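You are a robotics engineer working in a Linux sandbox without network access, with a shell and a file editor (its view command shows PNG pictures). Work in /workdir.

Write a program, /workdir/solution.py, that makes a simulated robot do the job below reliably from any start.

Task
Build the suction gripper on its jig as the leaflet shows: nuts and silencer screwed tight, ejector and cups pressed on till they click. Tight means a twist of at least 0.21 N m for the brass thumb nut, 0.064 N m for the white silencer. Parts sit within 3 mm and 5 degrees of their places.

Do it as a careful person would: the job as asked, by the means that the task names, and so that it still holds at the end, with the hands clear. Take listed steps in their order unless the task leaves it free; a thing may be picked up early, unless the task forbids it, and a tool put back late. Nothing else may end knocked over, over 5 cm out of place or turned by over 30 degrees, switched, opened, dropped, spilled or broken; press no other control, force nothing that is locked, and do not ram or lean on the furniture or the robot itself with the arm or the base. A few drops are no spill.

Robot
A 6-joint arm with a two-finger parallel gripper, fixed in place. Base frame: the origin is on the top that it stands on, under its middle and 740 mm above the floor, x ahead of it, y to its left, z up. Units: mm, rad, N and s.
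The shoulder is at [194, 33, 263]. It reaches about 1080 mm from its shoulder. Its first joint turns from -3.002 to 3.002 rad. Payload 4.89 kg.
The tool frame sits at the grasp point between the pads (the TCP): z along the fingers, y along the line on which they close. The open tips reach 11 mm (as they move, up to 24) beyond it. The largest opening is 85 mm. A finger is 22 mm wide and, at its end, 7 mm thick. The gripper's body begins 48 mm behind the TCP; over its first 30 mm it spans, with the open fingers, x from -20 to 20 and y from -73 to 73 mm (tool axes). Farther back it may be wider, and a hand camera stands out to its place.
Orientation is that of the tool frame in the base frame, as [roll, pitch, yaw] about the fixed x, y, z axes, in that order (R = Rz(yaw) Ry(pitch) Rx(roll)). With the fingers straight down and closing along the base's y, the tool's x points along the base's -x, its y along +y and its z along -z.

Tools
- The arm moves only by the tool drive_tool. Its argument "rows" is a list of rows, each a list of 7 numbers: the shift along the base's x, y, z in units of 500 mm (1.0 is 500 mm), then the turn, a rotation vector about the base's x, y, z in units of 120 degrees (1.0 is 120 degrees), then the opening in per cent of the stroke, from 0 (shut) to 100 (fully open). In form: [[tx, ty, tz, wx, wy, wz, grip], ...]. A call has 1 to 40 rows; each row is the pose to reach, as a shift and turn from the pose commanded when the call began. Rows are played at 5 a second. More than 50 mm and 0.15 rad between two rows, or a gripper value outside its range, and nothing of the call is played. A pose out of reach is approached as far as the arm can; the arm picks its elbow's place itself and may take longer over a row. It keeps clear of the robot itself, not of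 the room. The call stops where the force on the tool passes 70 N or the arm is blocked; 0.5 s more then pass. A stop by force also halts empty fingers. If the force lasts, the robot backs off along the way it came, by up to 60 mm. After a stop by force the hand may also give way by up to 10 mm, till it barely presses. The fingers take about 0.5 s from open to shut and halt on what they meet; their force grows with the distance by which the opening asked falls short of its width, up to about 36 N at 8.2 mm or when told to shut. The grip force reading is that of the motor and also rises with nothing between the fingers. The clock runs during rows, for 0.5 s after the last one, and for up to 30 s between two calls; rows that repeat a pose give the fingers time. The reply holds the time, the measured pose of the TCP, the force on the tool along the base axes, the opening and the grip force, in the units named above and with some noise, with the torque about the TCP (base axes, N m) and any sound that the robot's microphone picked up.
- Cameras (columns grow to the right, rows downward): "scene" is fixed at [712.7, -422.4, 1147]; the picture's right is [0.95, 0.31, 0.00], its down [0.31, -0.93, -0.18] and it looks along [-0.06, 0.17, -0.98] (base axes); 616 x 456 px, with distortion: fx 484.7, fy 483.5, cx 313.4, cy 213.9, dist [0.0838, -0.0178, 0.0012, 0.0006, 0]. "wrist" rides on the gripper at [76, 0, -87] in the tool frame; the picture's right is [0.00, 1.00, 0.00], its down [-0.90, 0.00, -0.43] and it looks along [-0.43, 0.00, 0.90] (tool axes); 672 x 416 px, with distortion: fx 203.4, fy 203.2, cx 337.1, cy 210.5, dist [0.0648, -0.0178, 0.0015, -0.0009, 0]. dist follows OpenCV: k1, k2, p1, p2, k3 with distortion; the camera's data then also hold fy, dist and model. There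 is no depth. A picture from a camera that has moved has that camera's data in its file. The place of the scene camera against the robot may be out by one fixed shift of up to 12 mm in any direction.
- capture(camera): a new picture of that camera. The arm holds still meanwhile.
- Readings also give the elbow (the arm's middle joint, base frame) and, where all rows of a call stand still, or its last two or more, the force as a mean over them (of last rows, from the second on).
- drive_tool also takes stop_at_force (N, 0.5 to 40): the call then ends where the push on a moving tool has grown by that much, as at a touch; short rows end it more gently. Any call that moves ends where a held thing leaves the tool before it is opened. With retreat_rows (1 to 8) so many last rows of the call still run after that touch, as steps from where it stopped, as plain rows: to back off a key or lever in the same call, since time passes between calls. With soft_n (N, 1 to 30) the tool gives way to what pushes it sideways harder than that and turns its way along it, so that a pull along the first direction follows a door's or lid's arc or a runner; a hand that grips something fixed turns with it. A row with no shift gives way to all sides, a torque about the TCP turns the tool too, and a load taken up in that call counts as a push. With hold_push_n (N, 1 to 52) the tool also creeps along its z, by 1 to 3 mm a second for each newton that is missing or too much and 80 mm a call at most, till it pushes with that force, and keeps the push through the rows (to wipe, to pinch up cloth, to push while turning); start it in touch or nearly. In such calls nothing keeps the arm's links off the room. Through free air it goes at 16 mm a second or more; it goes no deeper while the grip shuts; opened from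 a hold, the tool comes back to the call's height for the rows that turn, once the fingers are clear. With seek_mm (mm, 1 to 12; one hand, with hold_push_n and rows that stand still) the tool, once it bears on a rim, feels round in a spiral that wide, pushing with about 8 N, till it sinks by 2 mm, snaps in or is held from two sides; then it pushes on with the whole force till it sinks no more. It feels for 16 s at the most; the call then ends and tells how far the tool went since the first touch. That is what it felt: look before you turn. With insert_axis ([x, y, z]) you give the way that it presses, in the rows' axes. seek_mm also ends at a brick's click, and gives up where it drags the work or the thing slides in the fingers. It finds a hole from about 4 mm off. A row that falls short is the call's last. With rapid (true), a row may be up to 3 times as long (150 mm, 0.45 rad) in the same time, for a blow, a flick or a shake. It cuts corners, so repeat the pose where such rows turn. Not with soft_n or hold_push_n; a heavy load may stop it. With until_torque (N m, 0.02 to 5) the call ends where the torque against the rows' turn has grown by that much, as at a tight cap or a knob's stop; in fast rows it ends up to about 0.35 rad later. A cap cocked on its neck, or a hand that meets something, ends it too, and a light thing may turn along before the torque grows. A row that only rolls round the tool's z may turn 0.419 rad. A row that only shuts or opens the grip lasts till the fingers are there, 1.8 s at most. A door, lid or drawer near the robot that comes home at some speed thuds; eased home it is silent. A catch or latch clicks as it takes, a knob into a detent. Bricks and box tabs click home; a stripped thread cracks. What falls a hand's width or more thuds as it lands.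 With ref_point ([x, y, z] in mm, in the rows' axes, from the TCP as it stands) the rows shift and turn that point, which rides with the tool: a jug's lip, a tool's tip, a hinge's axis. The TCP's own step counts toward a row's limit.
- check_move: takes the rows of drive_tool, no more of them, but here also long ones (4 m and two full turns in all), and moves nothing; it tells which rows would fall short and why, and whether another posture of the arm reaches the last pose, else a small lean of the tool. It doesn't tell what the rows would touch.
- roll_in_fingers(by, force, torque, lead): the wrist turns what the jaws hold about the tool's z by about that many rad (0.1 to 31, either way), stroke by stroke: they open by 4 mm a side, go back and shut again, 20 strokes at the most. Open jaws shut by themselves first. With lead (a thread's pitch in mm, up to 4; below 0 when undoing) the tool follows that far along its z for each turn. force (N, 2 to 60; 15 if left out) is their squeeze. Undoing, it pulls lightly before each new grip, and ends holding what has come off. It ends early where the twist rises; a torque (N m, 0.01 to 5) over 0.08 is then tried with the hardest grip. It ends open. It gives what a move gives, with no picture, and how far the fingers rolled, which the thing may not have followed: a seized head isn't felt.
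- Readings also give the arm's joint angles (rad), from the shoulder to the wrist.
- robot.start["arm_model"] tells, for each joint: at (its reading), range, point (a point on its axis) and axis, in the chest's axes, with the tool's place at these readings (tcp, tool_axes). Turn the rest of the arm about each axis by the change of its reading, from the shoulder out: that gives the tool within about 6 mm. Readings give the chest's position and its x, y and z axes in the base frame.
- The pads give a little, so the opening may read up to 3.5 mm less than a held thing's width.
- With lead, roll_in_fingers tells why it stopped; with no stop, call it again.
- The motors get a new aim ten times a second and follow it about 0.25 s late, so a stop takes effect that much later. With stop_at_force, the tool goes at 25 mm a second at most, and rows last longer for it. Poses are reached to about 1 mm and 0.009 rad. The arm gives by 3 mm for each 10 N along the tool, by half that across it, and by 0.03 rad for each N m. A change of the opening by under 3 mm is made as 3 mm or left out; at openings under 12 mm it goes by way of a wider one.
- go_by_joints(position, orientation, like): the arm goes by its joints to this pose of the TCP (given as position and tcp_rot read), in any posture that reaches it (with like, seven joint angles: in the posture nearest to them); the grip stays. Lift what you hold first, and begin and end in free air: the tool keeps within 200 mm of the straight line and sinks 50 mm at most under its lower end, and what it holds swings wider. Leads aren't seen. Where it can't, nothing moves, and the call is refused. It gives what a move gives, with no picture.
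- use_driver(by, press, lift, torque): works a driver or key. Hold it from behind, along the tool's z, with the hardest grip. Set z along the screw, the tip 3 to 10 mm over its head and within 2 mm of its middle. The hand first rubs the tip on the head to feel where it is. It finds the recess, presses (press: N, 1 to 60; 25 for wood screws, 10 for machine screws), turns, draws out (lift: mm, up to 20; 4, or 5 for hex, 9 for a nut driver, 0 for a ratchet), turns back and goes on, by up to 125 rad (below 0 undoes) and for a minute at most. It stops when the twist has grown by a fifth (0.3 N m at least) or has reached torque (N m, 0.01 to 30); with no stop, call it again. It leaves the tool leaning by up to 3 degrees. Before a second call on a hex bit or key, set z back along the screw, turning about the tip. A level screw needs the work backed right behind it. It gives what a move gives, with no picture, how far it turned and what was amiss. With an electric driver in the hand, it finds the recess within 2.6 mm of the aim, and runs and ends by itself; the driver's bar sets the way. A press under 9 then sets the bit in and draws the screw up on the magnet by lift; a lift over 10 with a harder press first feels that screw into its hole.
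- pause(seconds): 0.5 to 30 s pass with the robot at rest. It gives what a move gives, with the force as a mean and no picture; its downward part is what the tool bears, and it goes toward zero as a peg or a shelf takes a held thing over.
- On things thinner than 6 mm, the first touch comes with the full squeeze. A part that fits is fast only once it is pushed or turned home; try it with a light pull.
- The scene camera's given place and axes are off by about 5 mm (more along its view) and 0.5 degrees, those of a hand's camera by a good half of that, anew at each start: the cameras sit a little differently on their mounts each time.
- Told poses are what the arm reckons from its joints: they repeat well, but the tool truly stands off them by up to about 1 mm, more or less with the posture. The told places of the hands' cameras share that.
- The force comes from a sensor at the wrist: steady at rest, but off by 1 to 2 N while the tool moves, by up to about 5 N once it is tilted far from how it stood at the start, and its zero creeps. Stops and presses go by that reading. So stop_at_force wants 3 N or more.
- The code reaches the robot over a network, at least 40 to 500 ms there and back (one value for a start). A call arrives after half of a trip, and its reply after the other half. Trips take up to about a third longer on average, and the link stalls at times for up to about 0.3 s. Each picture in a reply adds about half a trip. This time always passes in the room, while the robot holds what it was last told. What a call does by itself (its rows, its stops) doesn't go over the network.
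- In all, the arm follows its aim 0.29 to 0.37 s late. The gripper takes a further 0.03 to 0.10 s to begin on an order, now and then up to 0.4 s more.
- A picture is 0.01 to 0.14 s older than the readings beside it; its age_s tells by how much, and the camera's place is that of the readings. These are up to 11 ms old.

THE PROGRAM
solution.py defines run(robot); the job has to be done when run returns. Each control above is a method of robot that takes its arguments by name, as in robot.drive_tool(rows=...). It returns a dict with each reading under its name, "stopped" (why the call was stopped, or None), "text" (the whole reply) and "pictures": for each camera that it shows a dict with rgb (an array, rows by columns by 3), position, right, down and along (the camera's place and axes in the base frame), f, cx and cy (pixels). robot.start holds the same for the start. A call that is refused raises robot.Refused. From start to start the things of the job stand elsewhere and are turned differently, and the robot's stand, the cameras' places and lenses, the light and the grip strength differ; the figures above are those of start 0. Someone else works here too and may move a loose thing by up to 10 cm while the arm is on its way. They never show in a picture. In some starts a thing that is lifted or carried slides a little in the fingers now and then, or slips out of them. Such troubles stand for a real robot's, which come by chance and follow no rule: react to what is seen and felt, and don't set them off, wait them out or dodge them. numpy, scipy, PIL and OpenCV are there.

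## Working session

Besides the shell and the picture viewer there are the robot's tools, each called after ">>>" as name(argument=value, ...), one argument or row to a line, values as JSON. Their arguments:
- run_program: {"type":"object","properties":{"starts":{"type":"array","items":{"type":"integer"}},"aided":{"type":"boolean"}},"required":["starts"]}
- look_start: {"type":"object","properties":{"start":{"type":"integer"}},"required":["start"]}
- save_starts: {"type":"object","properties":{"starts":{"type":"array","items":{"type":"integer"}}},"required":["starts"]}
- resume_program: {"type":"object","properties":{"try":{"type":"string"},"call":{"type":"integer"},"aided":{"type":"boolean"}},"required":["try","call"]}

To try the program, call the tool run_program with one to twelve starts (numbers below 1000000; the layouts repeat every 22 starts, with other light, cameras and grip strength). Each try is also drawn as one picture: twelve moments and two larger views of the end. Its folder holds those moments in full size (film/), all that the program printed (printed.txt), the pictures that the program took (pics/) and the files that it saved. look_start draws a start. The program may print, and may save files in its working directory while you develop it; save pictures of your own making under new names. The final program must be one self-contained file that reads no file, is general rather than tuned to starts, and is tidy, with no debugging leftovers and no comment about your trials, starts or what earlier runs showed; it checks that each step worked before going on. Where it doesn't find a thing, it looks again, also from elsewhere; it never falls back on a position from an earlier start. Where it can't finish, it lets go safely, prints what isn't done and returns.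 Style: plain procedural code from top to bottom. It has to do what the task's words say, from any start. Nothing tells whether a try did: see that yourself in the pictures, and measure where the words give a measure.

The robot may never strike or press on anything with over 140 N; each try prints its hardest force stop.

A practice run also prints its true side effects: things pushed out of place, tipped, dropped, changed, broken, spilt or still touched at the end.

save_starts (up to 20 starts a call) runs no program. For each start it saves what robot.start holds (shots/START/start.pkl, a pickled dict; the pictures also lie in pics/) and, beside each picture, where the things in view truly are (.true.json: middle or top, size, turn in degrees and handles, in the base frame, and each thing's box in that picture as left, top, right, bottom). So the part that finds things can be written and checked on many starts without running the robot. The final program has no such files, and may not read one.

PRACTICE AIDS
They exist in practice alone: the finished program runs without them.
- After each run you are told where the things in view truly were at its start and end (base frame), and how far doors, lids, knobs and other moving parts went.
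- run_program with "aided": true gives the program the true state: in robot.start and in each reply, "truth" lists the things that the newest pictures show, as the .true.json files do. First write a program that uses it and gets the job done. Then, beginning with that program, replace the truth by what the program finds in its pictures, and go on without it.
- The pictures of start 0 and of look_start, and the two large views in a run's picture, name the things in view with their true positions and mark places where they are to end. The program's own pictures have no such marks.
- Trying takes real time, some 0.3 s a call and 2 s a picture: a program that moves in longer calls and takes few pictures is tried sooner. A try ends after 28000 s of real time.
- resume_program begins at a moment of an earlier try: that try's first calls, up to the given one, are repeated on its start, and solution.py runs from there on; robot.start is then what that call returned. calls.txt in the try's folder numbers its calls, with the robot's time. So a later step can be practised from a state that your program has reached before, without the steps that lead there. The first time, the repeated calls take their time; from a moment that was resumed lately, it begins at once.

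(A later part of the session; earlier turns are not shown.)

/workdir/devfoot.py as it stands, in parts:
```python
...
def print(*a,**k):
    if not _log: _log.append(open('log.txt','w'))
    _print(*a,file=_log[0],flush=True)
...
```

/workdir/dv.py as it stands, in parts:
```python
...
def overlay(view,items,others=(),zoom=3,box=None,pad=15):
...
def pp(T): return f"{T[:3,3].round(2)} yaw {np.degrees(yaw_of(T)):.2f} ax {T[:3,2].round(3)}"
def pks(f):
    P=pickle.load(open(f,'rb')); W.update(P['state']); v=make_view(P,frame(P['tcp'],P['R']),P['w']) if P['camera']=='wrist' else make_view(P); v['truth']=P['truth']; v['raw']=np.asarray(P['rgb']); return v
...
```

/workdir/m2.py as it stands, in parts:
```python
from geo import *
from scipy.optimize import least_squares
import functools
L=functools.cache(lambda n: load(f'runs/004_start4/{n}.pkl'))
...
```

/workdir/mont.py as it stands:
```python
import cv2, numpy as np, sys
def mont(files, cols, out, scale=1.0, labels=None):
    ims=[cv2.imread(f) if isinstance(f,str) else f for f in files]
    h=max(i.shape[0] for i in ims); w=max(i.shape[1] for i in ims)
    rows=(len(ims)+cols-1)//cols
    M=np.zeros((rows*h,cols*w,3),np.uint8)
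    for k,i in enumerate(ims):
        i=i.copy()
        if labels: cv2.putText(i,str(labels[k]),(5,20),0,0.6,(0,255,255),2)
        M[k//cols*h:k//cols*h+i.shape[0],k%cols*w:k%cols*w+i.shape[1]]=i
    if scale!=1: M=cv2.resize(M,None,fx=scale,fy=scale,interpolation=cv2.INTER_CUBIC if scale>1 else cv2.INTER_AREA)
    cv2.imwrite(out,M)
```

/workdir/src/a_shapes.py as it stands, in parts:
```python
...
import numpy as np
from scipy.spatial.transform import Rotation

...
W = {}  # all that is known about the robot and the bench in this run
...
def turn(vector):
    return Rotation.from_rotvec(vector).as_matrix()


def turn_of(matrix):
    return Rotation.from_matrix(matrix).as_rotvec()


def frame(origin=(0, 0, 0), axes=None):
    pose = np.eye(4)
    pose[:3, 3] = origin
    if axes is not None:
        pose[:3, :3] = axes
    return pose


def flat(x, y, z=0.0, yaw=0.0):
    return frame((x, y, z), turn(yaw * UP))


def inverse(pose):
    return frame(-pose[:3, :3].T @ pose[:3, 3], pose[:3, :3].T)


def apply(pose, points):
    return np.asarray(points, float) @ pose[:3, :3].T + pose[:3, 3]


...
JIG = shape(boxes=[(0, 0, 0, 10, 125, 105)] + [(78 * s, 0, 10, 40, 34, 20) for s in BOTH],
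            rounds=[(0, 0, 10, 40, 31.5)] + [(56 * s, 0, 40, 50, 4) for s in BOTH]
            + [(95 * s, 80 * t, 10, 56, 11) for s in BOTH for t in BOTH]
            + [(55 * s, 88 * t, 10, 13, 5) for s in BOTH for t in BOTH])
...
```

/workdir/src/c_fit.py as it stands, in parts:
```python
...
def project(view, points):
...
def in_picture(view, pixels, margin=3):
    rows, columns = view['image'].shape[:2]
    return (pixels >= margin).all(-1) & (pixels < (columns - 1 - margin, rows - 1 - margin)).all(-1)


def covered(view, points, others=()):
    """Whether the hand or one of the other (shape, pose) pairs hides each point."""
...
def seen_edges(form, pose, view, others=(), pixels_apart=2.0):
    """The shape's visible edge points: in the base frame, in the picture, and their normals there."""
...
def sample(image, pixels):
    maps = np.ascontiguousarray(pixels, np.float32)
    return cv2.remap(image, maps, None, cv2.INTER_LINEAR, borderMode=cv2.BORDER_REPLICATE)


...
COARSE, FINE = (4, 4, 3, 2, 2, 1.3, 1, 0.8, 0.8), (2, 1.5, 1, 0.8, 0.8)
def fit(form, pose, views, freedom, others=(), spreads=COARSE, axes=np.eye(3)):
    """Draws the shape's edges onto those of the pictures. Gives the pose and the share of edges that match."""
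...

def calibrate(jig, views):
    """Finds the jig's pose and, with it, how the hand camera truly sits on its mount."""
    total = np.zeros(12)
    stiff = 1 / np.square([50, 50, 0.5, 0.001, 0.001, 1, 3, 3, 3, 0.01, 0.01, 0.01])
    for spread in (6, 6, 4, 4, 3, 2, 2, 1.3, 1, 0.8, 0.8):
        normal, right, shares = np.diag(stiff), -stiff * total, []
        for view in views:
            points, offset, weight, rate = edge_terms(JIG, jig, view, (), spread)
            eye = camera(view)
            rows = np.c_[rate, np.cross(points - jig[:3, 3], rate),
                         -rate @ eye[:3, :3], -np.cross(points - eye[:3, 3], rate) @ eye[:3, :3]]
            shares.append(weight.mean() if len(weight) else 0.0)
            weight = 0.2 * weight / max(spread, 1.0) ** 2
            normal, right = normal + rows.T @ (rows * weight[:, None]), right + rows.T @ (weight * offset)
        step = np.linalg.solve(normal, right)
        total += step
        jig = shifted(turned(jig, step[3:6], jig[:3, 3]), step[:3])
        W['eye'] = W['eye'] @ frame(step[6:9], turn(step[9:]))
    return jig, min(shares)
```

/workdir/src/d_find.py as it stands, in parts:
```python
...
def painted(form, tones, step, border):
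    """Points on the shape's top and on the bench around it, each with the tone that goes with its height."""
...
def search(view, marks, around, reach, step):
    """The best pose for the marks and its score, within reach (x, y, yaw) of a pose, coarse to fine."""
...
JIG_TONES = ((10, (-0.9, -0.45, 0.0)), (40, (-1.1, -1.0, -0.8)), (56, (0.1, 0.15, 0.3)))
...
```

>>> run_program(
  starts=[0,7,9,12,18,20,23,36],
  aided=true,
)

```text
start 0: the program ran to its end; ended at 52 s after 40 calls; force stops 0; side effects: none; picture: runs/023_start0/film.png
truly, at the start (base frame, mm): gripper spine middle [269.0, -267.0, 20.0], turned 6.0 degrees; black cup rail middle [411.0, -86.0, 23.0], turned 155.0 degrees; yellow buffer sleeve middle [903.0, -221.0, 19.0], turned 70.0 degrees; yellow buffer sleeve middle [1065.0, -18.0, 11.0], turned 21.0 degrees; black cup rail middle [311.0, -90.0, 23.0], turned 4.0 degrees; yellow buffer sleeve middle [789.0, -69.0, 19.0], turned -149.0 degrees; yellow buffer sleeve middle [874.0, -284.0, 11.0], turned 61.0 degrees; brass thumb nut middle [706.0, 6.0, 10.0], turned -165.0 degrees; blue suction cup middle [528.0, 35.0, 17.0], turned 173.0 degrees; blue suction cup middle [934.0, 45.0, 17.0], turned 80.0 degrees; brass thumb nut middle [814.0, 26.0, 8.0], turned 91.0 degrees; blue suction cup middle [830.0, -143.0, 25.0], turned 153.0 degrees; blue suction cup middle [688.0, -287.0, 17.0], turned 25.0 degrees; red vacuum ejector middle [197.0, -116.0, 13.0], turned 25.0 degrees; white silencer middle [857.0, -7.0, 11.0], turned 122.0 degrees
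truly, at the end (base frame, mm): gripper spine middle [269.0, -267.0, 20.0], turned 6.0 degrees; black cup rail middle [411.0, -86.0, 23.0], turned 155.0 degrees; yellow buffer sleeve middle [903.0, -221.0, 19.0], turned 70.0 degrees; yellow buffer sleeve middle [1065.0, -18.0, 11.0], turned 21.0 degrees; black cup rail middle [311.0, -90.0, 23.0], turned 4.0 degrees; yellow buffer sleeve middle [789.0, -69.0, 19.0], turned -149.0 degrees; yellow buffer sleeve middle [874.0, -284.0, 11.0], turned 61.0 degrees; brass thumb nut middle [706.0, 6.0, 10.0], turned -165.0 degrees; blue suction cup middle [528.0, 35.0, 17.0], turned 173.0 degrees; blue suction cup middle [934.0, 45.0, 17.0], turned 80.0 degrees; brass thumb nut middle [814.0, 26.0, 8.0], turned 91.0 degrees; blue suction cup middle [830.0, -143.0, 25.0], turned 153.0 degrees; blue suction cup middle [688.0, -287.0, 17.0], turned 25.0 degrees; red vacuum ejector middle [197.0, -116.0, 13.0], turned 25.0 degrees; white silencer middle [857.0, -7.0, 11.0], turned 122.0 degrees

start 7: the program ran to its end; ended at 55 s after 40 calls; force stops 0; side effects: none; picture: runs/023_start7/film.png
truly, at the start (base frame, mm): gripper spine middle [366.0, -319.0, 20.0], turned -7.0 degrees; black cup rail middle [406.0, -109.0, 23.0], turned -161.0 degrees; yellow buffer sleeve middle [814.0, -347.0, 11.0], turned -67.0 degrees; yellow buffer sleeve middle [878.0, -367.0, 11.0], turned 130.0 degrees; black cup rail middle [308.0, -128.0, 23.0], turned 8.0 degrees; yellow buffer sleeve middle [680.0, -354.0, 11.0], turned 92.0 degrees; yellow buffer sleeve middle [752.0, -254.0, 10.0], turned 105.0 degrees; brass thumb nut middle [626.0, -311.0, 8.0], turned 137.0 degrees; blue suction cup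 middle [764.0, -207.0, 24.0], turned 61.0 degrees; blue suction cup middle [823.0, -19.0, 17.0], turned -47.0 degrees; brass thumb nut middle [886.0, -155.0, 16.0], turned 145.0 degrees; blue suction cup middle [654.0, -116.0, 27.0], turned -113.0 degrees; blue suction cup middle [1008.0, -255.0, 25.0], turned 56.0 degrees; red vacuum ejector middle [204.0, -85.0, 13.0], turned 25.0 degrees; white silencer middle [1079.0, 4.0, 11.0], turned 58.0 degrees
truly, at the end (base frame, mm): gripper spine middle [366.0, -319.0, 20.0], turned -7.0 degrees; black cup rail middle [406.0, -109.0, 23.0], turned -161.0 degrees; yellow buffer sleeve middle [814.0, -347.0, 11.0], turned -67.0 degrees; yellow buffer sleeve middle [878.0, -367.0, 11.0], turned 130.0 degrees; black cup rail middle [308.0, -128.0, 23.0], turned 8.0 degrees; yellow buffer sleeve middle [680.0, -354.0, 11.0], turned 92.0 degrees; yellow buffer sleeve middle [752.0, -254.0, 10.0], turned 105.0 degrees; brass thumb nut middle [626.0, -311.0, 8.0], turned 137.0 degrees; blue suction cup middle [764.0, -207.0, 24.0], turned 61.0 degrees; blue suction cup middle [823.0, -19.0, 17.0], turned -47.0 degrees; brass thumb nut middle [886.0, -155.0, 16.0], turned 145.0 degrees; blue suction cup middle [654.0, -116.0, 27.0], turned -113.0 degrees; blue suction cup middle [1008.0, -255.0, 25.0], turned 56.0 degrees; red vacuum ejector middle [204.0, -85.0, 13.0], turned 25.0 degrees; white silencer middle [1079.0, 4.0, 11.0], turned 58.0 degrees

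start 9: the program ran to its end; ended at 54 s after 40 calls; force stops 0; side effects: none; picture: runs/023_start9/film.png
truly, at the start (base frame, mm): gripper spine middle [179.0, -518.0, 20.0], turned -6.0 degrees; black cup rail middle [314.0, -293.0, 23.0], turned -19.0 degrees; yellow buffer sleeve middle [564.0, -508.0, 11.0], turned 56.0 degrees; yellow buffer sleeve middle [1039.0, -354.0, 11.0], turned 33.0 degrees; black cup rail middle [208.0, -323.0, 23.0], turned -2.0 degrees; yellow buffer sleeve middle [899.0, -549.0, 11.0], turned 121.0 degrees; yellow buffer sleeve middle [580.0, -410.0, 21.0], turned 166.0 degrees; brass thumb nut middle [646.0, -279.0, 8.0], turned 3.0 degrees; blue suction cup middle [651.0, -552.0, 17.0], turned -79.0 degrees; blue suction cup middle [758.0, -226.0, 17.0], turned 34.0 degrees; brass thumb nut middle [832.0, -347.0, 16.0], turned 172.0 degrees; blue suction cup middle [920.0, -400.0, 25.0], turned -53.0 degrees; blue suction cup middle [639.0, -464.0, 17.0], turned -54.0 degrees; red vacuum ejector middle [127.0, -446.0, 13.0], turned 14.0 degrees; white silencer middle [532.0, -405.0, 21.0], turned 126.0 degrees
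truly, at the end (base frame, mm): gripper spine middle [179.0, -518.0, 20.0], turned -6.0 degrees; black cup rail middle [314.0, -293.0, 23.0], turned -19.0 degrees; yellow buffer sleeve middle [564.0, -508.0, 11.0], turned 56.0 degrees; yellow buffer sleeve middle [1039.0, -354.0, 11.0], turned 33.0 degrees; black cup rail middle [208.0, -323.0, 23.0], turned -2.0 degrees; yellow buffer sleeve middle [899.0, -549.0, 11.0], turned 121.0 degrees; yellow buffer sleeve middle [580.0, -410.0, 21.0], turned 166.0 degrees; brass thumb nut middle [646.0, -279.0, 8.0], turned 3.0 degrees; blue suction cup middle [651.0, -552.0, 17.0], turned -79.0 degrees; blue suction cup middle [758.0, -226.0, 17.0], turned 34.0 degrees; brass thumb nut middle [832.0, -347.0, 16.0], turned 172.0 degrees; blue suction cup middle [920.0, -400.0, 25.0], turned -53.0 degrees; blue suction cup middle [639.0, -464.0, 17.0], turned -54.0 degrees; red vacuum ejector middle [127.0, -446.0, 13.0], turned 14.0 degrees; white silencer middle [532.0, -405.0, 21.0], turned 126.0 degrees

start 12: the program ran to its end; ended at 61 s after 37 calls; force stops 0; side effects: none; picture: runs/023_start12/film.png
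truly, at the start (base frame, mm): gripper spine middle [208.0, -485.0, 20.0], turned -10.0 degrees; black cup rail middle [271.0, -317.0, 23.0], turned 0.0 degrees; yellow buffer sleeve middle [877.0, -344.0, 19.0], turned -43.0 degrees; yellow buffer sleeve middle [639.0, -515.0, 11.0], turned -54.0 degrees; black cup rail middle [201.0, -241.0, 23.0], turned 0.0 degrees; yellow buffer sleeve middle [843.0, -173.0, 11.0], turned 47.0 degrees; yellow buffer sleeve middle [493.0, -459.0, 11.0], turned 175.0 degrees; brass thumb nut middle [404.0, -251.0, 18.0], turned -123.0 degrees; blue suction cup middle [644.0, -407.0, 25.0], turned 93.0 degrees; blue suction cup middle [858.0, -415.0, 25.0], turned -110.0 degrees; brass thumb nut middle [390.0, -465.0, 8.0], turned -55.0 degrees; blue suction cup middle [581.0, -453.0, 17.0], turned -98.0 degrees; blue suction cup middle [649.0, -210.0, 17.0], turned -85.0 degrees; red vacuum ejector middle [38.0, -238.0, 13.0], turned -38.0 degrees; white silencer middle [501.0, -518.0, 11.0], turned -32.0 degrees; leaflet middle [463.0, -44.0, 133.0], turned -7.0 degrees
truly, at the end (base frame, mm): gripper spine middle [208.0, -485.0, 20.0], turned -10.0 degrees; black cup rail middle [271.0, -317.0, 23.0], turned 0.0 degrees; yellow buffer sleeve middle [877.0, -344.0, 19.0], turned -43.0 degrees; yellow buffer sleeve middle [639.0, -515.0, 11.0], turned -54.0 degrees; black cup rail middle [201.0, -241.0, 23.0], turned 0.0 degrees; yellow buffer sleeve middle [843.0, -173.0, 11.0], turned 47.0 degrees; yellow buffer sleeve middle [493.0, -459.0, 11.0], turned 175.0 degrees; brass thumb nut middle [404.0, -251.0, 18.0], turned -123.0 degrees; blue suction cup middle [644.0, -407.0, 25.0], turned 93.0 degrees; blue suction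 cup middle [858.0, -415.0, 25.0], turned -110.0 degrees; brass thumb nut middle [390.0, -465.0, 8.0], turned -55.0 degrees; blue suction cup middle [581.0, -453.0, 17.0], turned -98.0 degrees; blue suction cup middle [649.0, -210.0, 17.0], turned -85.0 degrees; red vacuum ejector middle [38.0, -238.0, 13.0], turned -38.0 degrees; white silencer middle [501.0, -518.0, 11.0], turned -32.0 degrees; parts board middle [760.0, -341.0, 10.0], turned 1.0 degrees

start 18: the program ran to its end; ended at 58 s after 40 calls; force stops 0; side effects: none; picture: runs/023_start18/film.png
truly, at the start (base frame, mm): gripper spine middle [253.0, -233.0, 20.0], turned 9.0 degrees; black cup rail middle [375.0, -53.0, 23.0], turned -6.0 degrees; yellow buffer sleeve middle [899.0, -272.0, 11.0], turned 132.0 degrees; yellow buffer sleeve middle [688.0, -7.0, 11.0], turned 21.0 degrees; black cup rail middle [579.0, -237.0, 23.0], turned 92.0 degrees; yellow buffer sleeve middle [961.0, -268.0, 11.0], turned -98.0 degrees; yellow buffer sleeve middle [772.0, -265.0, 11.0], turned -2.0 degrees; brass thumb nut middle [812.0, 107.0, 8.0], turned -154.0 degrees; blue suction cup middle [900.0, -108.0, 25.0], turned 34.0 degrees; blue suction cup middle [749.0, 82.0, 17.0], turned 167.0 degrees; brass thumb nut middle [720.0, -269.0, 8.0], turned -155.0 degrees; blue suction cup middle [695.0, -153.0, 17.0], turned 45.0 degrees; blue suction cup middle [858.0, -275.0, 17.0], turned -167.0 degrees; red vacuum ejector middle [307.0, -116.0, 13.0], turned -91.0 degrees; white silencer middle [979.0, -190.0, 19.0], turned -15.0 degrees; leaflet middle [478.0, 194.0, 133.0], turned -6.0 degrees
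truly, at the end (base frame, mm): gripper spine middle [253.0, -233.0, 20.0], turned 9.0 degrees; black cup rail middle [375.0, -53.0, 23.0], turned -6.0 degrees; yellow buffer sleeve middle [899.0, -272.0, 11.0], turned 132.0 degrees; yellow buffer sleeve middle [688.0, -7.0, 11.0], turned 21.0 degrees; black cup rail middle [579.0, -237.0, 23.0], turned 92.0 degrees; yellow buffer sleeve middle [961.0, -268.0, 11.0], turned -98.0 degrees; yellow buffer sleeve middle [772.0, -265.0, 11.0], turned -2.0 degrees; brass thumb nut middle [812.0, 107.0, 8.0], turned -154.0 degrees; blue suction cup middle [900.0, -108.0, 25.0], turned 34.0 degrees; blue suction cup middle [749.0, 82.0, 17.0], turned 167.0 degrees; brass thumb nut middle [720.0, -269.0, 8.0], turned -155.0 degrees; blue suction cup middle [695.0, -153.0, 17.0], turned 45.0 degrees; blue suction cup middle [858.0, -275.0, 17.0], turned -167.0 degrees; red vacuum ejector middle [307.0, -116.0, 13.0], turned -91.0 degrees; white silencer middle [979.0, -190.0, 19.0], turned -15.0 degrees; leaflet middle [478.0, 194.0, 133.0], turned -6.0 degrees

start 20: the program ran to its end; ended at 62 s after 37 calls; force stops 0; side effects: none; picture: runs/023_start20/film.png
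truly, at the start (base frame, mm): gripper spine middle [412.0, -296.0, 20.0], turned 51.0 degrees; black cup rail middle [368.0, -44.0, 23.0], turned -133.0 degrees; yellow buffer sleeve middle [641.0, 369.0, 11.0], turned -36.0 degrees; yellow buffer sleeve middle [985.0, 336.0, 11.0], turned -142.0 degrees; black cup rail middle [291.0, -152.0, 23.0], turned 24.0 degrees; yellow buffer sleeve middle [756.0, 133.0, 19.0], turned 113.0 degrees; yellow buffer sleeve middle [791.0, 319.0, 19.0], turned 139.0 degrees; brass thumb nut middle [577.0, -146.0, 8.0], turned -78.0 degrees; blue suction cup middle [782.0, 1.0, 17.0], turned -62.0 degrees; blue suction cup middle [616.0, -53.0, 17.0], turned -62.0 degrees; brass thumb nut middle [899.0, 130.0, 8.0], turned 150.0 degrees; blue suction cup middle [529.0, 96.0, 27.0], turned -97.0 degrees; blue suction cup middle [711.0, 216.0, 25.0], turned -105.0 degrees; red vacuum ejector middle [490.0, -310.0, 13.0], turned 47.0 degrees; white silencer middle [848.0, 32.0, 11.0], turned -80.0 degrees; leaflet middle [352.0, 299.0, 133.0], turned 47.0 degrees
truly, at the end (base frame, mm): gripper spine middle [412.0, -296.0, 20.0], turned 51.0 degrees; black cup rail middle [368.0, -44.0, 23.0], turned -133.0 degrees; yellow buffer sleeve middle [641.0, 369.0, 11.0], turned -36.0 degrees; yellow buffer sleeve middle [985.0, 336.0, 11.0], turned -142.0 degrees; black cup rail middle [291.0, -152.0, 23.0], turned 24.0 degrees; yellow buffer sleeve middle [756.0, 133.0, 19.0], turned 113.0 degrees; yellow buffer sleeve middle [791.0, 319.0, 19.0], turned 139.0 degrees; brass thumb nut middle [577.0, -146.0, 8.0], turned -78.0 degrees; blue suction cup middle [782.0, 1.0, 17.0], turned -62.0 degrees; blue suction cup middle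 [616.0, -53.0, 17.0], turned -62.0 degrees; brass thumb nut middle [899.0, 130.0, 8.0], turned 150.0 degrees; blue suction cup middle [529.0, 96.0, 27.0], turned -97.0 degrees; blue suction cup middle [711.0, 216.0, 25.0], turned -105.0 degrees; red vacuum ejector middle [490.0, -310.0, 13.0], turned 47.0 degrees; white silencer middle [848.0, 32.0, 11.0], turned -80.0 degrees; parts board middle [780.0, 225.0, 10.0], turned 44.0 degrees

start 23: the program ran to its end; ended at 52 s after 37 calls; force stops 0; side effects: none; picture: runs/023_start23/film.png
truly, at the start (base frame, mm): gripper spine middle [258.0, -500.0, 20.0], turned -179.0 degrees; black cup rail middle [339.0, -270.0, 23.0], turned -43.0 degrees; yellow buffer sleeve middle [483.0, -402.0, 21.0], turned -8.0 degrees; yellow buffer sleeve middle [451.0, -203.0, 11.0], turned 21.0 degrees; black cup rail middle [198.0, -290.0, 23.0], turned -5.0 degrees; yellow buffer sleeve middle [993.0, -466.0, 11.0], turned 135.0 degrees; yellow buffer sleeve middle [685.0, -234.0, 11.0], turned 65.0 degrees; brass thumb nut middle [419.0, -401.0, 18.0], turned 118.0 degrees; blue suction cup middle [678.0, -299.0, 25.0], turned -34.0 degrees; blue suction cup middle [849.0, -225.0, 17.0], turned -77.0 degrees; brass thumb nut middle [784.0, -554.0, 8.0], turned -131.0 degrees; blue suction cup middle [989.0, -287.0, 17.0], turned 144.0 degrees; blue suction cup middle [780.0, -385.0, 25.0], turned -32.0 degrees; red vacuum ejector middle [479.0, -561.0, 13.0], turned 3.0 degrees; white silencer middle [768.0, -253.0, 11.0], turned -29.0 degrees; leaflet middle [472.0, -41.0, 133.0], turned -5.0 degrees
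truly, at the end (base frame, mm): gripper spine middle [258.0, -500.0, 20.0], turned -179.0 degrees; black cup rail middle [339.0, -270.0, 23.0], turned -43.0 degrees; yellow buffer sleeve middle [483.0, -402.0, 21.0], turned -8.0 degrees; black cup rail middle [198.0, -290.0, 23.0], turned -5.0 degrees; yellow buffer sleeve middle [993.0, -466.0, 11.0], turned 135.0 degrees; yellow buffer sleeve middle [685.0, -234.0, 11.0], turned 65.0 degrees; brass thumb nut middle [419.0, -401.0, 18.0], turned 118.0 degrees; blue suction cup middle [678.0, -299.0, 25.0], turned -34.0 degrees; blue suction cup middle [849.0, -225.0, 17.0], turned -77.0 degrees; brass thumb nut middle [784.0, -554.0, 8.0], turned -131.0 degrees; blue suction cup middle [989.0, -287.0, 17.0], turned 144.0 degrees; blue suction cup middle [780.0, -385.0, 25.0], turned -32.0 degrees; red vacuum ejector middle [479.0, -561.0, 13.0], turned 3.0 degrees; white silencer middle [768.0, -253.0, 11.0], turned -29.0 degrees; parts board middle [805.0, -400.0, 10.0], turned 0.0 degrees

start 36: the program ran to its end; ended at 67 s after 40 calls; force stops 0; side effects: none; picture: runs/023_start36/film.png
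truly, at the start (base frame, mm): gripper spine middle [238.0, -536.0, 20.0], turned 1.0 degrees; black cup rail middle [306.0, -295.0, 23.0], turned -15.0 degrees; yellow buffer sleeve middle [805.0, -355.0, 19.0], turned 43.0 degrees; yellow buffer sleeve middle [892.0, -405.0, 19.0], turned -150.0 degrees; black cup rail middle [207.0, -347.0, 23.0], turned -2.0 degrees; yellow buffer sleeve middle [649.0, -344.0, 10.0], turned 88.0 degrees; yellow buffer sleeve middle [754.0, -211.0, 11.0], turned -150.0 degrees; brass thumb nut middle [743.0, -518.0, 12.0], turned -18.0 degrees; blue suction cup middle [852.0, -484.0, 25.0], turned -72.0 degrees; blue suction cup middle [484.0, -311.0, 27.0], turned -17.0 degrees; brass thumb nut middle [828.0, -555.0, 8.0], turned 113.0 degrees; blue suction cup middle [555.0, -543.0, 17.0], turned -177.0 degrees; blue suction cup middle [637.0, -422.0, 17.0], turned -132.0 degrees; red vacuum ejector middle [134.0, -299.0, 13.0], turned -13.0 degrees; white silencer middle [859.0, -272.0, 11.0], turned -54.0 degrees; leaflet middle [573.0, -52.0, 133.0], turned 4.0 degrees
truly, at the end (base frame, mm): gripper spine middle [238.0, -536.0, 20.0], turned 1.0 degrees; black cup rail middle [306.0, -295.0, 23.0], turned -15.0 degrees; yellow buffer sleeve middle [805.0, -355.0, 19.0], turned 43.0 degrees; yellow buffer sleeve middle [892.0, -405.0, 19.0], turned -150.0 degrees; black cup rail middle [207.0, -347.0, 23.0], turned -2.0 degrees; yellow buffer sleeve middle [649.0, -344.0, 10.0], turned 88.0 degrees; yellow buffer sleeve middle [754.0, -211.0, 11.0], turned -150.0 degrees; brass thumb nut middle [743.0, -518.0, 12.0], turned -18.0 degrees; blue suction cup middle [852.0, -484.0, 25.0], turned -72.0 degrees; blue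 suction cup middle [484.0, -311.0, 27.0], turned -17.0 degrees; brass thumb nut middle [828.0, -555.0, 8.0], turned 113.0 degrees; blue suction cup middle [555.0, -543.0, 17.0], turned -177.0 degrees; blue suction cup middle [637.0, -422.0, 17.0], turned -132.0 degrees; red vacuum ejector middle [134.0, -299.0, 13.0], turned -13.0 degrees; white silencer middle [859.0, -272.0, 11.0], turned -54.0 degrees
```

```bash
cd /workdir; for s in 0 7 9 12 18 20 23 36; do echo == $s; grep -v capture runs/023_start$s/log.txt | cut -c1-150; done; cat > t9.py <<'E'
from dv import *
ims=[]
for s in (0,18,20):
    F=sorted(glob.glob(f'runs/023_start{s}/v*.pkl'))
    for k in (0,4,8): ims.append(pks(F[k])['raw'][...,::-1])
mont(ims,3,'v/a.png')
E
python3 t9.py
```

```text
== 0
jig [ 605.15 -105.93    0.  ] yaw -2.15 ax [0. 0. 1.] 0.8499327102793649
jig [ 600.51 -110.28    0.  ] yaw -0.68 ax [0. 0. 1.] 0.7760333502547588
board [273.55  -9.2    0.  ] yaw 24.83 ax [0. 0. 1.] 0.2567927944657955
leaflet [631.09  87.65   0.  ] yaw -0.05 ax [0. 0. 1.] 0.6923122021517918
[ 601.39 -109.4     0.02] yaw -0.28 ax [-0. -0.  1.] 0.6721387878334093 [0.04 2.47 2.12] [-0. -0. -0.]
== 7
jig [ 606.8  -136.82    0.  ] yaw -0.24 ax [0. 0. 1.] 0.8135525483278778
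jig [ 596.67 -166.78    0.  ] yaw -0.11 ax [0. 0. 1.] 0.7649187782377181
board [289.35 -36.14   0.  ] yaw -9.55 ax [0. 0. 1.] 0.2914064469500492
leaflet [598.19 126.06   0.  ] yaw -20.48 ax [0. 0. 1.] 0.5506532286406877
[ 600.25 -160.05    0.  ] yaw 0.30 ax [-0.  0.  1.] 0.6913497925275547 [2.55 3.46 1.6 ] [-0.01  0.   -0.  ]
== 9
jig [ 500. -350.    0.] yaw -0.24 ax [0. 0. 1.] 0.6381280045741398
jig [ 498.83 -356.65    0.  ] yaw -1.00 ax [0. 0. 1.] 0.6773359214129399
board [295.03 -36.14   0.  ] yaw 10.50 ax [0. 0. 1.] 0.27233169499669346
leaflet [ 518.06 -133.63    0.  ] yaw -6.09 ax [0. 0. 1.] 0.7526207087575211
[ 498.94 -357.37   -0.02] yaw -0.42 ax [-0.  0.  1.] 0.15010222876592874 [ 0.92 -0.07 -0.64] [-0. -0. -0.]
== 12
jig [ 450.51 -313.91    0.  ] yaw -0.24 ax [0. 0. 1.] 0.8275578597425945
jig [ 448.27 -310.59    0.  ] yaw -0.11 ax [0. 0. 1.] 0.7336990181454933
board [315.67 -15.77   0.  ] yaw 1.91 ax [0. 0. 1.] 0.4806402737499131
leaflet [ 454.72 -141.24    0.  ] yaw -6.48 ax [0. 0. 1.] 0.8010434126197039
[ 449.44 -310.07    0.16] yaw -0.18 ax [0. 0. 1.] 0.7025822125788204 [ 0.13 -0.55  6.26] [-0. -0. -0.]
there is no place to look from -270 -150
== 18
jig [534.05 -43.29   0.  ] yaw -0.24 ax [0. 0. 1.] 0.6592526155613575
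jig [553.98 -48.92   0.  ] yaw -0.11 ax [0. 0. 1.] 0.7177234041028403
board [306.67 -44.44   0.  ] yaw -1.91 ax [0. 0. 1.] 0.40737902095625717
leaflet [475.82 104.45   0.  ] yaw -3.93 ax [0. 0. 1.] 0.6631554729372351
[554.34 -54.12   0.03] yaw 0.01 ax [-0.  0.  1.] 0.09380062544396163 [-2.12 -0.5   0.74] [ 0.01 -0.    0.  ]
== 20
jig [526.71  31.37   0.  ] yaw 45.60 ax [0. 0. 1.] 0.691646237827302
jig [539.25  34.59   0.  ] yaw 43.94 ax [0. 0. 1.] 0.571079933685138
board [306.67 -40.     0.  ] yaw -0.00 ax [0. 0. 1.] 0.39284120186245175
leaflet [431.78 239.56   0.  ] yaw 47.76 ax [0. 0. 1.] 0.8395134552021261
[537.66  28.03  -0.  ] yaw 44.52 ax [ 0. -0.  1.] 0.7193763574729904 [-0.5   2.27  0.92] [-0.  0. -0.]
there is no place to look from -270 -150
== 23
jig [ 488.34 -362.35    0.  ] yaw 3.58 ax [0. 0. 1.] 0.710180615936224
jig [ 496.1  -363.95    0.  ] yaw 0.15 ax [0. 0. 1.] 0.665271747260704
board [300.11 -55.55   0.  ] yaw 1.91 ax [0. 0. 1.] 0.31625871000646855
leaflet [ 462.23 -143.65    0.  ] yaw -4.31 ax [0. 0. 1.] 0.8280100462552444
[ 500.16 -359.78   -0.02] yaw 0.12 ax [-0. -0.  1.] 0.6766747037248351 [3.19 1.65 0.01] [-0.    0.01 -0.  ]
there is no place to look from -270 -150
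== 36
jig [ 510.93 -369.96    0.  ] yaw 5.49 ax [0. 0. 1.] 0.7588531692990371
jig [ 499.9  -364.29    0.  ] yaw -0.62 ax [0. 0. 1.] 0.699776050755257
board [313.41 -21.     0.  ] yaw 0.95 ax [0. 0. 1.] 0.5230338463353964
leaflet [ 587.43 -164.04    0.  ] yaw 5.11 ax [0. 0. 1.] 0.8289187403770499
[ 499.8  -359.91    0.02] yaw 0.19 ax [-0.  0.  1.] 0.6170788111951829 [ 3.11 -0.64  0.82] [ 0.  0. -0.]
```

View /workdir/v/a.png

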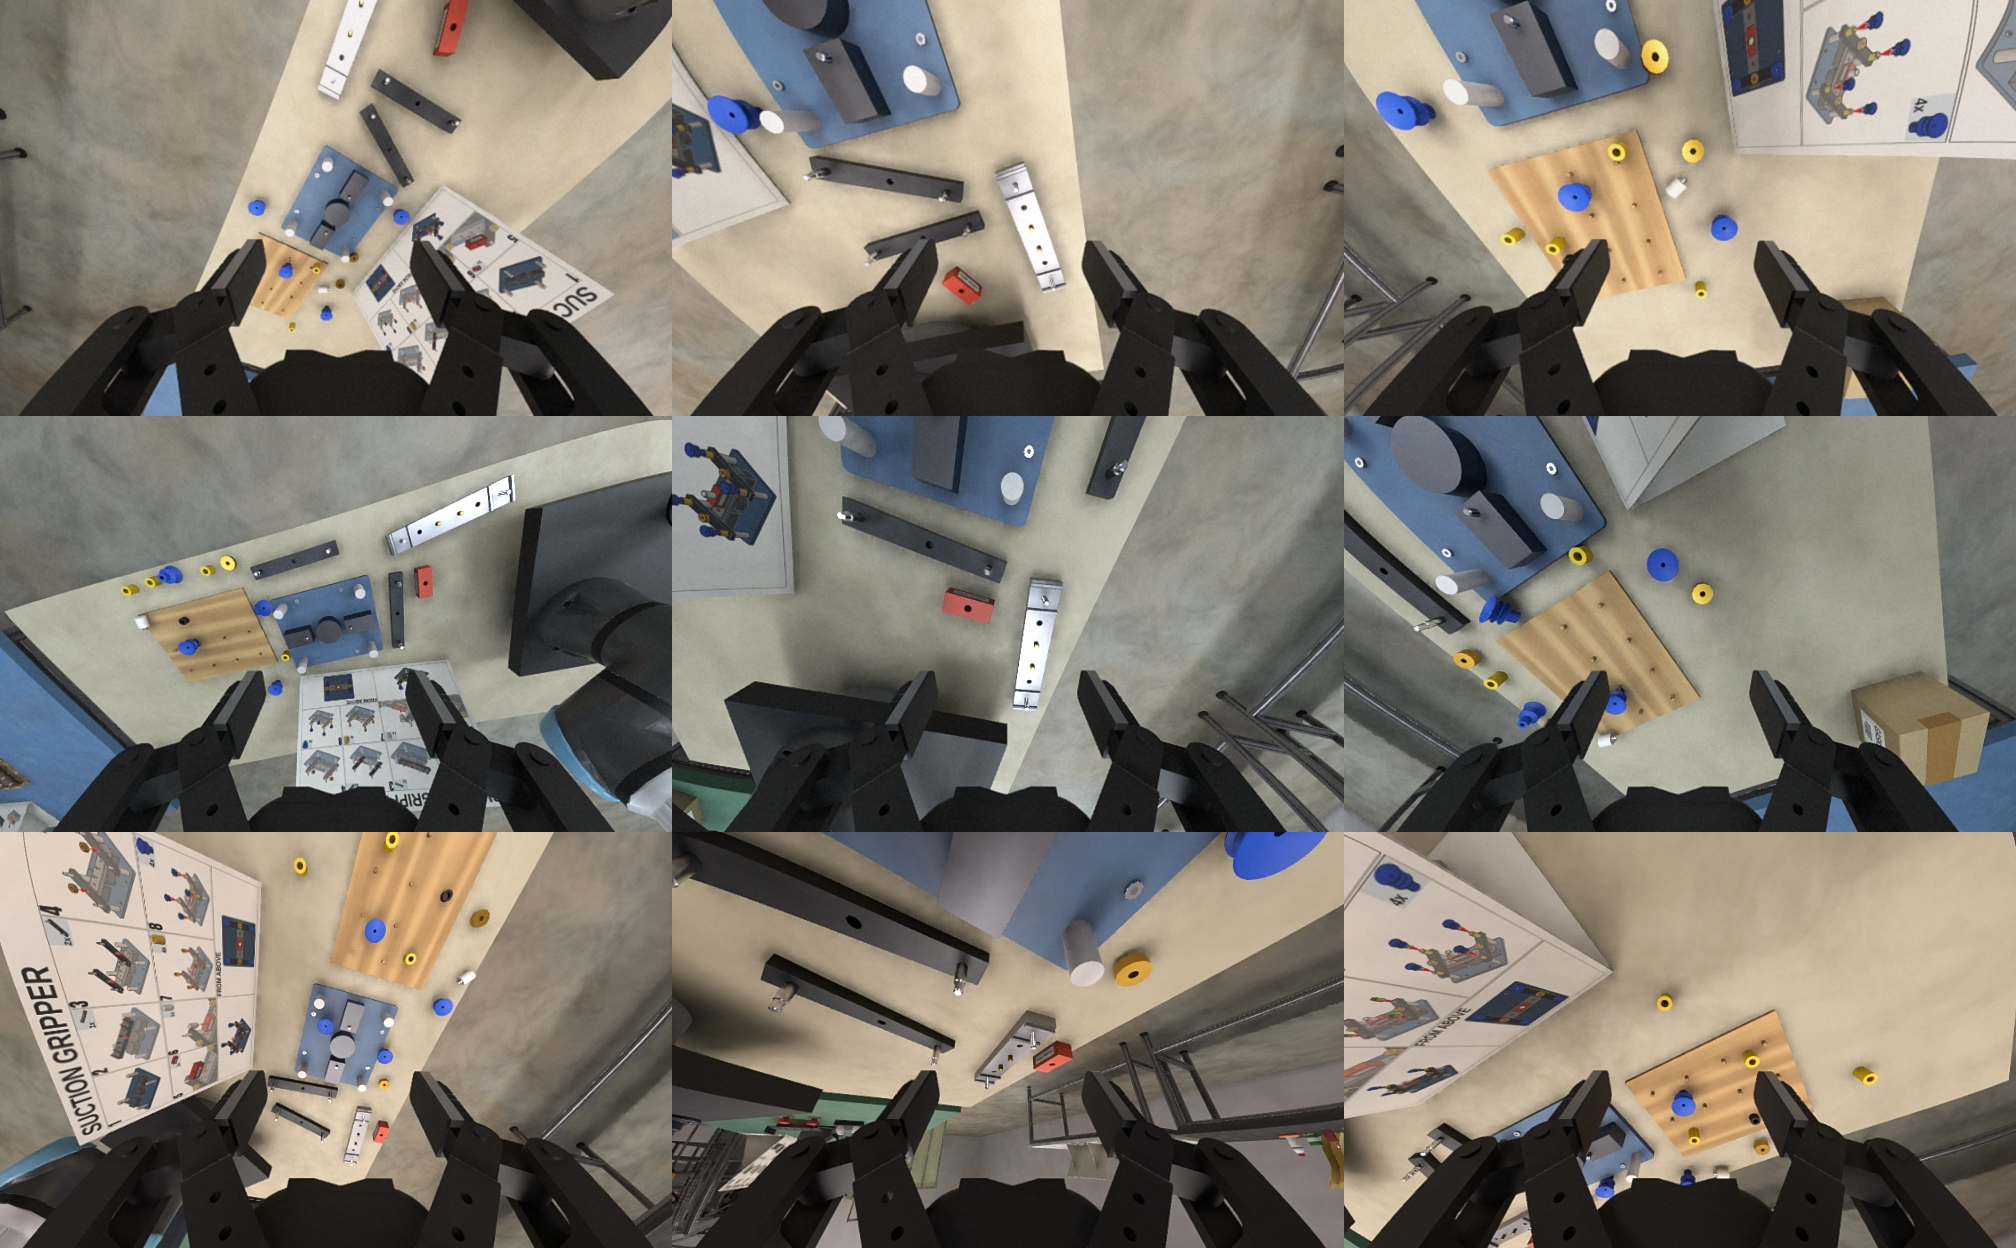

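```bash
cd /workdir; cat > t9.py <<'E'
from dv import *
ims=[]
for s in (9,18):
    F=sorted(glob.glob(f'runs/023_start{s}/v*.pkl'))
    V=[pks(F[k]) for k in (1,2,3)]; j0=W['jig']
    for v in V: ims.append(overlay(v,[(JIG,j0)],zoom=1,box=np.array([0,0,672,416])))
mont(ims,3,'v/a.png')
E
python3 t9.py
```

```text
(no output)
```

View /workdir/v/a.png

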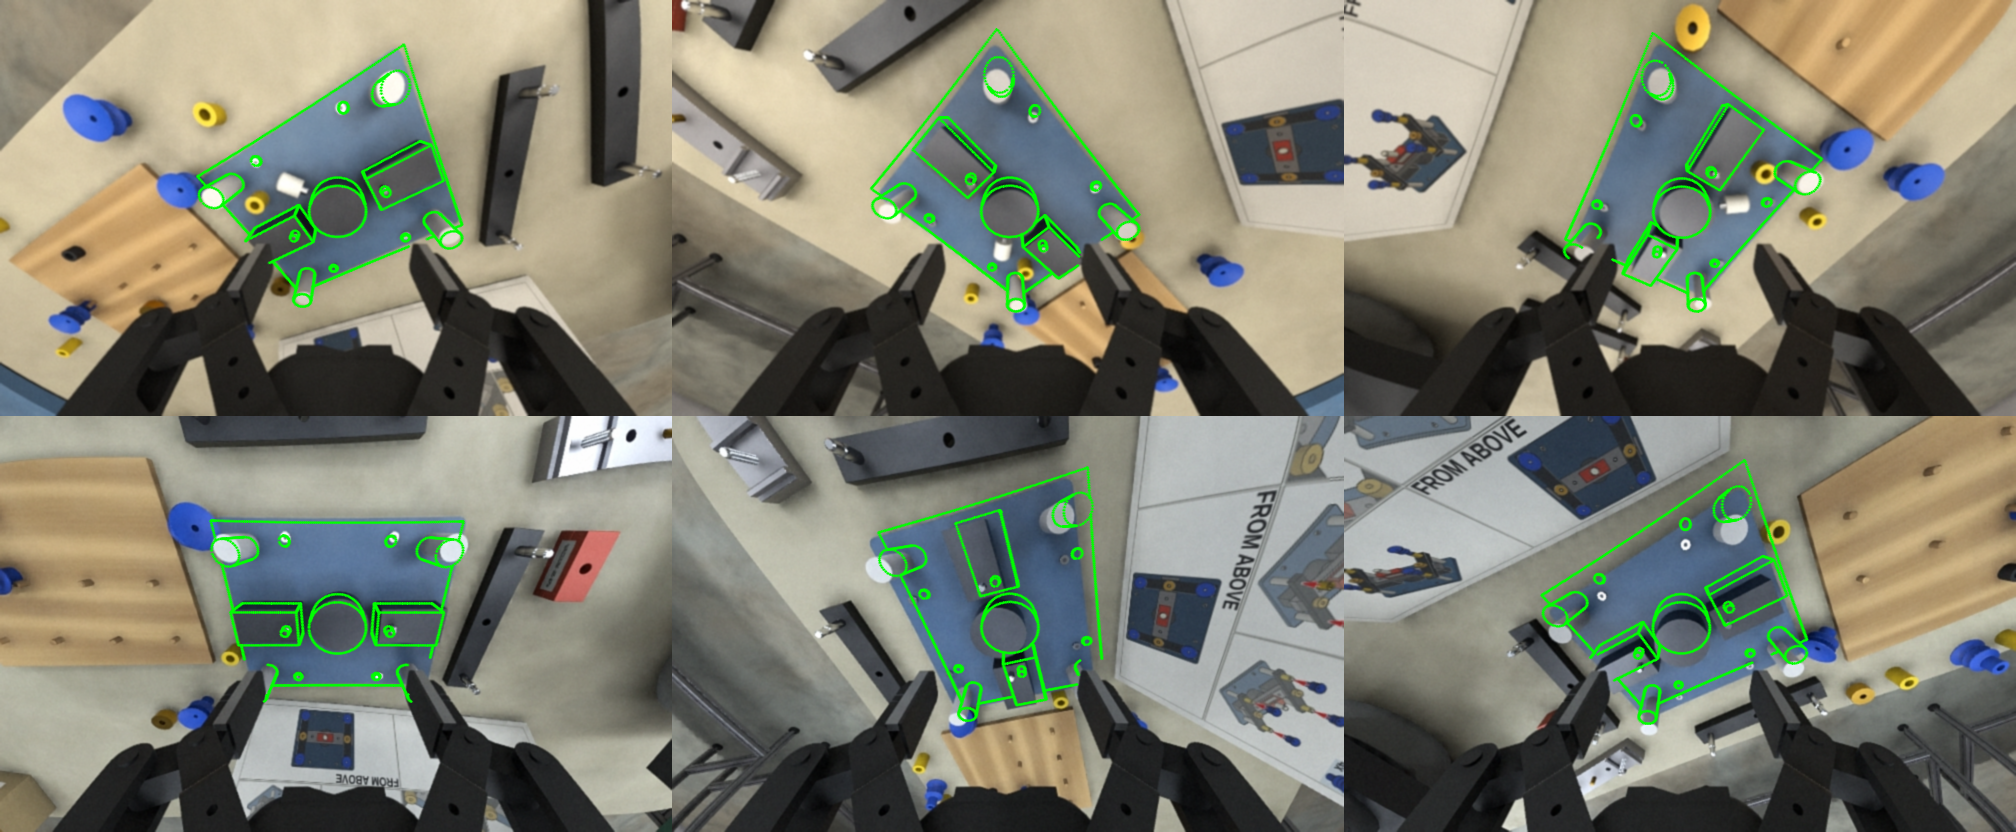

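```bash
cd /workdir; python3 - <<'E'
s=open('src/c_fit.py').read()
s=s[:s.index('def calibrate')].rstrip()+'\n'
open('src/c_fit.py','w').write(s)
s=open('src/a_shapes.py').read()
s=s.replace("from scipy.spatial.transform","from scipy.optimize import least_squares\nfrom scipy.spatial.transform")
open('src/a_shapes.py','w').write(s)
E
cat >> src/d_find.py <<'E'


def calibrate(jig, views):
    """Finds the jig's pose and, with it, how the hand camera truly sits on its mount."""
    sightings, shares = [], []
    for view in views:
        pose, _ = search(view, painted(JIG, JIG_TONES, 10, 20), jig, (32, 32, 0.12), (8, 8, 0.06))
        pose, share = fit(JIG, pose, [view], (10, 10, 10, 0.03, 0.03, 0.1), spreads=(6, 5) + COARSE + FINE)
        points, pixels, _ = seen_edges(JIG, pose, view, pixels_apart=8)
        sightings.append((view, apply(inverse(pose), points), pixels))
        shares.append(share)

    def misfit(x):
        W['eye'] = frame(x[3:6], turn(x[6:] / 100))
        pose = jig @ flat(x[0], x[1], 0, x[2] / 100)
        return np.concatenate([(project(v, apply(pose, p)) - u).ravel() for v, p, u in sightings] + [x[3:6] / 3, x[6:]])

    x = least_squares(misfit, np.zeros(9), loss='soft_l1').x
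    return jig @ flat(x[0], x[1], 0, x[2] / 100), min(shares), float(np.abs(misfit(x)).mean())
E
cat > t10.py <<'E'
from dv import *
D={}
for s in (0,7,9,12,18,20,23,36):
    F=sorted(glob.glob(f'runs/023_start{s}/v*.pkl'))
    V=[pks(f) for f in F]; pks(F[1]); t=time.time()
    j,sh,r=calibrate(W['jig'],V[1:4]); print(s,pp(j),'%.2f %.2f'%(sh,r),W['eye'][:3,3],np.degrees(turn_of(W['eye'][:3,:3])),'%.1f'%(time.time()-t))
    D[s]=(j,W['eye'])
    P=apply(j,[(x,y,10) for x in (-30,0,30) for y in (-60,60)]); Q=apply(j,[(x,y,0) for x in range(-300,500,20) for y in (-170,-140,-120,120,140)])
    print('   table',[tuple(np.median(sample(v['image'],project(v,Q)[in_picture(v,project(v,Q))&~covered(v,Q)][None])[0],0).astype(int).tolist()) for v in V[:10]])
pickle.dump(D,open('cal.pkl','wb'))
E
python3 t10.py
```

```text
0 [ 601.39 -109.4     0.  ] yaw -0.29 ax [0. 0. 1.] 0.70 0.12 [0.06 2.4  2.18] [-0.11 -0.14 -0.05] 1.1
   table [(206, 192, 168), (195, 173, 150), (208, 187, 169), (218, 199, 173), (208, 193, 169), (181, 168, 156), (196, 174, 149), (218, 197, 172), (213, 188, 161), (219, 191, 150)]
7 [ 600.24 -160.05    0.  ] yaw 0.25 ax [0. 0. 1.] 0.69 0.04 [2.64 3.47 1.61] [-0.37  0.19 -0.03] 1.0
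   table [(189, 174, 140), (195, 178, 142), (193, 178, 143), (191, 175, 142), (180, 166, 133), (161, 150, 123), (194, 173, 140), (182, 165, 133), (172, 156, 128), (192, 164, 125)]
9 [ 500.27 -360.21    0.  ] yaw 0.10 ax [0. 0. 1.] 0.71 0.06 [-1.82 -0.64 -5.08] [ 0.01 -0.16  0.03] 1.0Traceback (most recent call last):
  File "/workdir/t10.py", line 9, in <module>
    print('   table',[tuple(np.median(sample(v['image'],project(v,Q)[in_picture(v,project(v,Q))&~covered(v,Q)][None])[0],0).astype(int).tolist()) for v in V[:10]])
                                      ~~~~~~^^^^^^^^^^^^^^^^^^^^^^^^^^^^^^^^^^^^^^^^^^^^^^^^^^^^^^^^^^^^^^^^^^^^^^^^^
  File "/workdir/src/c_fit.py", line 74, in sample
    return cv2.remap(image, maps, None, cv2.INTER_LINEAR, borderMode=cv2.BORDER_REPLICATE)
           ~~~~~~~~~^^^^^^^^^^^^^^^^^^^^^^^^^^^^^^^^^^^^^^^^^^^^^^^^^^^^^^^^^^^^^^^^^^^^^^
cv2.error: OpenCV(4.12.0) /io/opencv/modules/imgproc/src/imgwarp.cpp:1703: error: (-215:Assertion failed) !_map1.empty() in function 'remap'
```

```bash
cd /workdir; cat > t10.py <<'E'
from dv import *
D={}
for s in (0,7,9,12,18,20,23,36):
    F=sorted(glob.glob(f'runs/023_start{s}/v*.pkl'))
    V=[pks(f) for f in F]; pks(F[1]); t=time.time()
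    j,sh,r=calibrate(W['jig'],V[1:4]); print(s,pp(j),'%.2f %.2f'%(sh,r),W['eye'][:3,3],np.degrees(turn_of(W['eye'][:3,:3])),'%.1f'%(time.time()-t))
    D[s]=(j,W['eye'])
    Q=apply(j,[(x,y,0) for x in range(-300,600,15) for y in range(-200,150,15)])
    c=[(np.log(sample(v['image'],project(v,Q)[None])[0]+1),in_picture(v,project(v,Q))&~covered(v,Q)) for v in V]
    print('   ',*[(np.median((a-c[0][0])[m&c[0][1]],0)*100).astype(int) for a,m in c[1:]])
pickle.dump(D,open('cal.pkl','wb'))
E
python3 t10.py
```

```text
0 [ 601.39 -109.4     0.  ] yaw -0.29 ax [0. 0. 1.] 0.70 0.12 [0.06 2.4  2.18] [-0.11 -0.14 -0.05] 1.1
    [ -9  -9 -10] [2 2 2] [-2 -2 -1] [1 2 1] [3 3 4] [-5 -6 -5] [2 2 0] [1 1 0] [ 0  0 -1] [ 0 -2 -3] [-1 -2 -4] [0 1 2]
7 [ 600.24 -160.05    0.  ] yaw 0.25 ax [0. 0. 1.] 0.69 0.04 [2.64 3.47 1.61] [-0.37  0.19 -0.03] 1.1
    [-3 -2 -2] [2 3 3] [-1 -2 -1] [-4 -4 -4] [1 1 2] [2 2 3] [ -9 -10  -9] [-4 -3 -2] [-3 -4 -3] [-14 -15 -15] [-6 -7 -8] [-14 -14 -13]
9 [ 500.27 -360.21    0.  ] yaw 0.10 ax [0. 0. 1.] 0.71 0.06 [-1.82 -0.64 -5.08] [ 0.01 -0.16  0.03] 1.1
    [-9223372036854775808 -9223372036854775808 -9223372036854775808] [-9223372036854775808 -9223372036854775808 -9223372036854775808] [-9223372036854775808 -9223372036854775808 -9223372036854775808] [-9223372036854775808 -9223372036854775808 -9223372036854775808] [-9223372036854775808 -9223372036854775808 -9223372036854775808] [-9223372036854775808 -9223372036854775808 -9223372036854775808] [-9223372036854775808 -9223372036854775808 -9223372036854775808] [-9223372036854775808 -9223372036854775808 -9223372036854775808] [-9223372036854775808 -9223372036854775808 -9223372036854775808] [-9223372036854775808 -9223372036854775808 -9223372036854775808] [-9223372036854775808 -9223372036854775808 -9223372036854775808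] [-9223372036854775808 -9223372036854775808 -9223372036854775808]
12 [ 449.45 -310.08    0.  ] yaw -0.14 ax [0. 0. 1.] 0.71 0.07 [ 0.07 -0.62  6.43] [-0.08 -0.04 -0.1 ] 1.1
    [4 4 4] [-1 -1 -2] [5 5 5] [12 12 13] [6 6 6] [2 2 1] [7 7 7] [ 9  9 10] [-2 -1 -1] [2 1 1] [-1  0 -2]
18 [550.13 -59.83   0.  ] yaw 0.19 ax [0. 0. 1.] 0.73 0.03 [ 1.28 -5.8  -1.61] [ 0.31  0.02 -0.09] 1.1
    [2 2 1] [0 0 0] [4 2 1] [-4 -4 -4] [5 5 5] [4 4 4] [-11 -11 -11] [1 0 0] [0 0 0] [-2 -3 -4] [-1 -2 -3] [ -9  -9 -10]
20 [537.67  28.02   0.  ] yaw 44.61 ax [0. 0. 1.] 0.72 0.04 [-0.63  2.3   0.92] [-0.27  0.04 -0.08] 1.1
    [-10  -9  -9] [-8 -8 -9] [-13 -12 -13] [-16 -16 -17] [-4 -4 -4] [-7 -7 -7] [-1 -1 -2] [0 0 0] [-11 -11 -11] [-7 -7 -8] [-17 -18 -19]
23 [ 500.17 -359.79    0.  ] yaw 0.11 ax [0. 0. 1.] 0.68 0.06 [ 3.21  1.64 -0.02] [-0.15  0.3  -0.08] 1.2
    [-6 -5 -5] [1 1 1] [0 0 0] [0 0 0] [12 11 12] [8 7 8] [13 12 12] [10 10  9] [7 7 6] [-1 -2 -2] [-9 -9 -9]
36 [ 499.79 -359.92    0.  ] yaw 0.17 ax [0. 0. 1.] 0.62 0.08 [ 3.3  -0.61  0.85] [ 0.23  0.06 -0.17] 1.1
    [-5 -4 -4] [-3 -4 -4] [ -9 -10 -10] [-7 -7 -7] [-1 -1  0] [-8 -8 -9] [-5 -6 -6] [0 0 0] [-14 -15 -15] [-10 -10 -11] [-7 -7 -8] [-7 -7 -8]
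numpy/_core/fromnumeric.py:3860: RuntimeWarning: Mean of empty slice.
  return _methods._mean(a, axis=axis, dtype=dtype,
numpy/_core/_methods.py:136: RuntimeWarning: invalid value encountered in divide
  ret = um.true_divide(
/workdir/t10.py:10: RuntimeWarning: invalid value encountered in cast
  print('   ',*[(np.median((a-c[0][0])[m&c[0][1]],0)*100).astype(int) for a,m in c[1:]])
```

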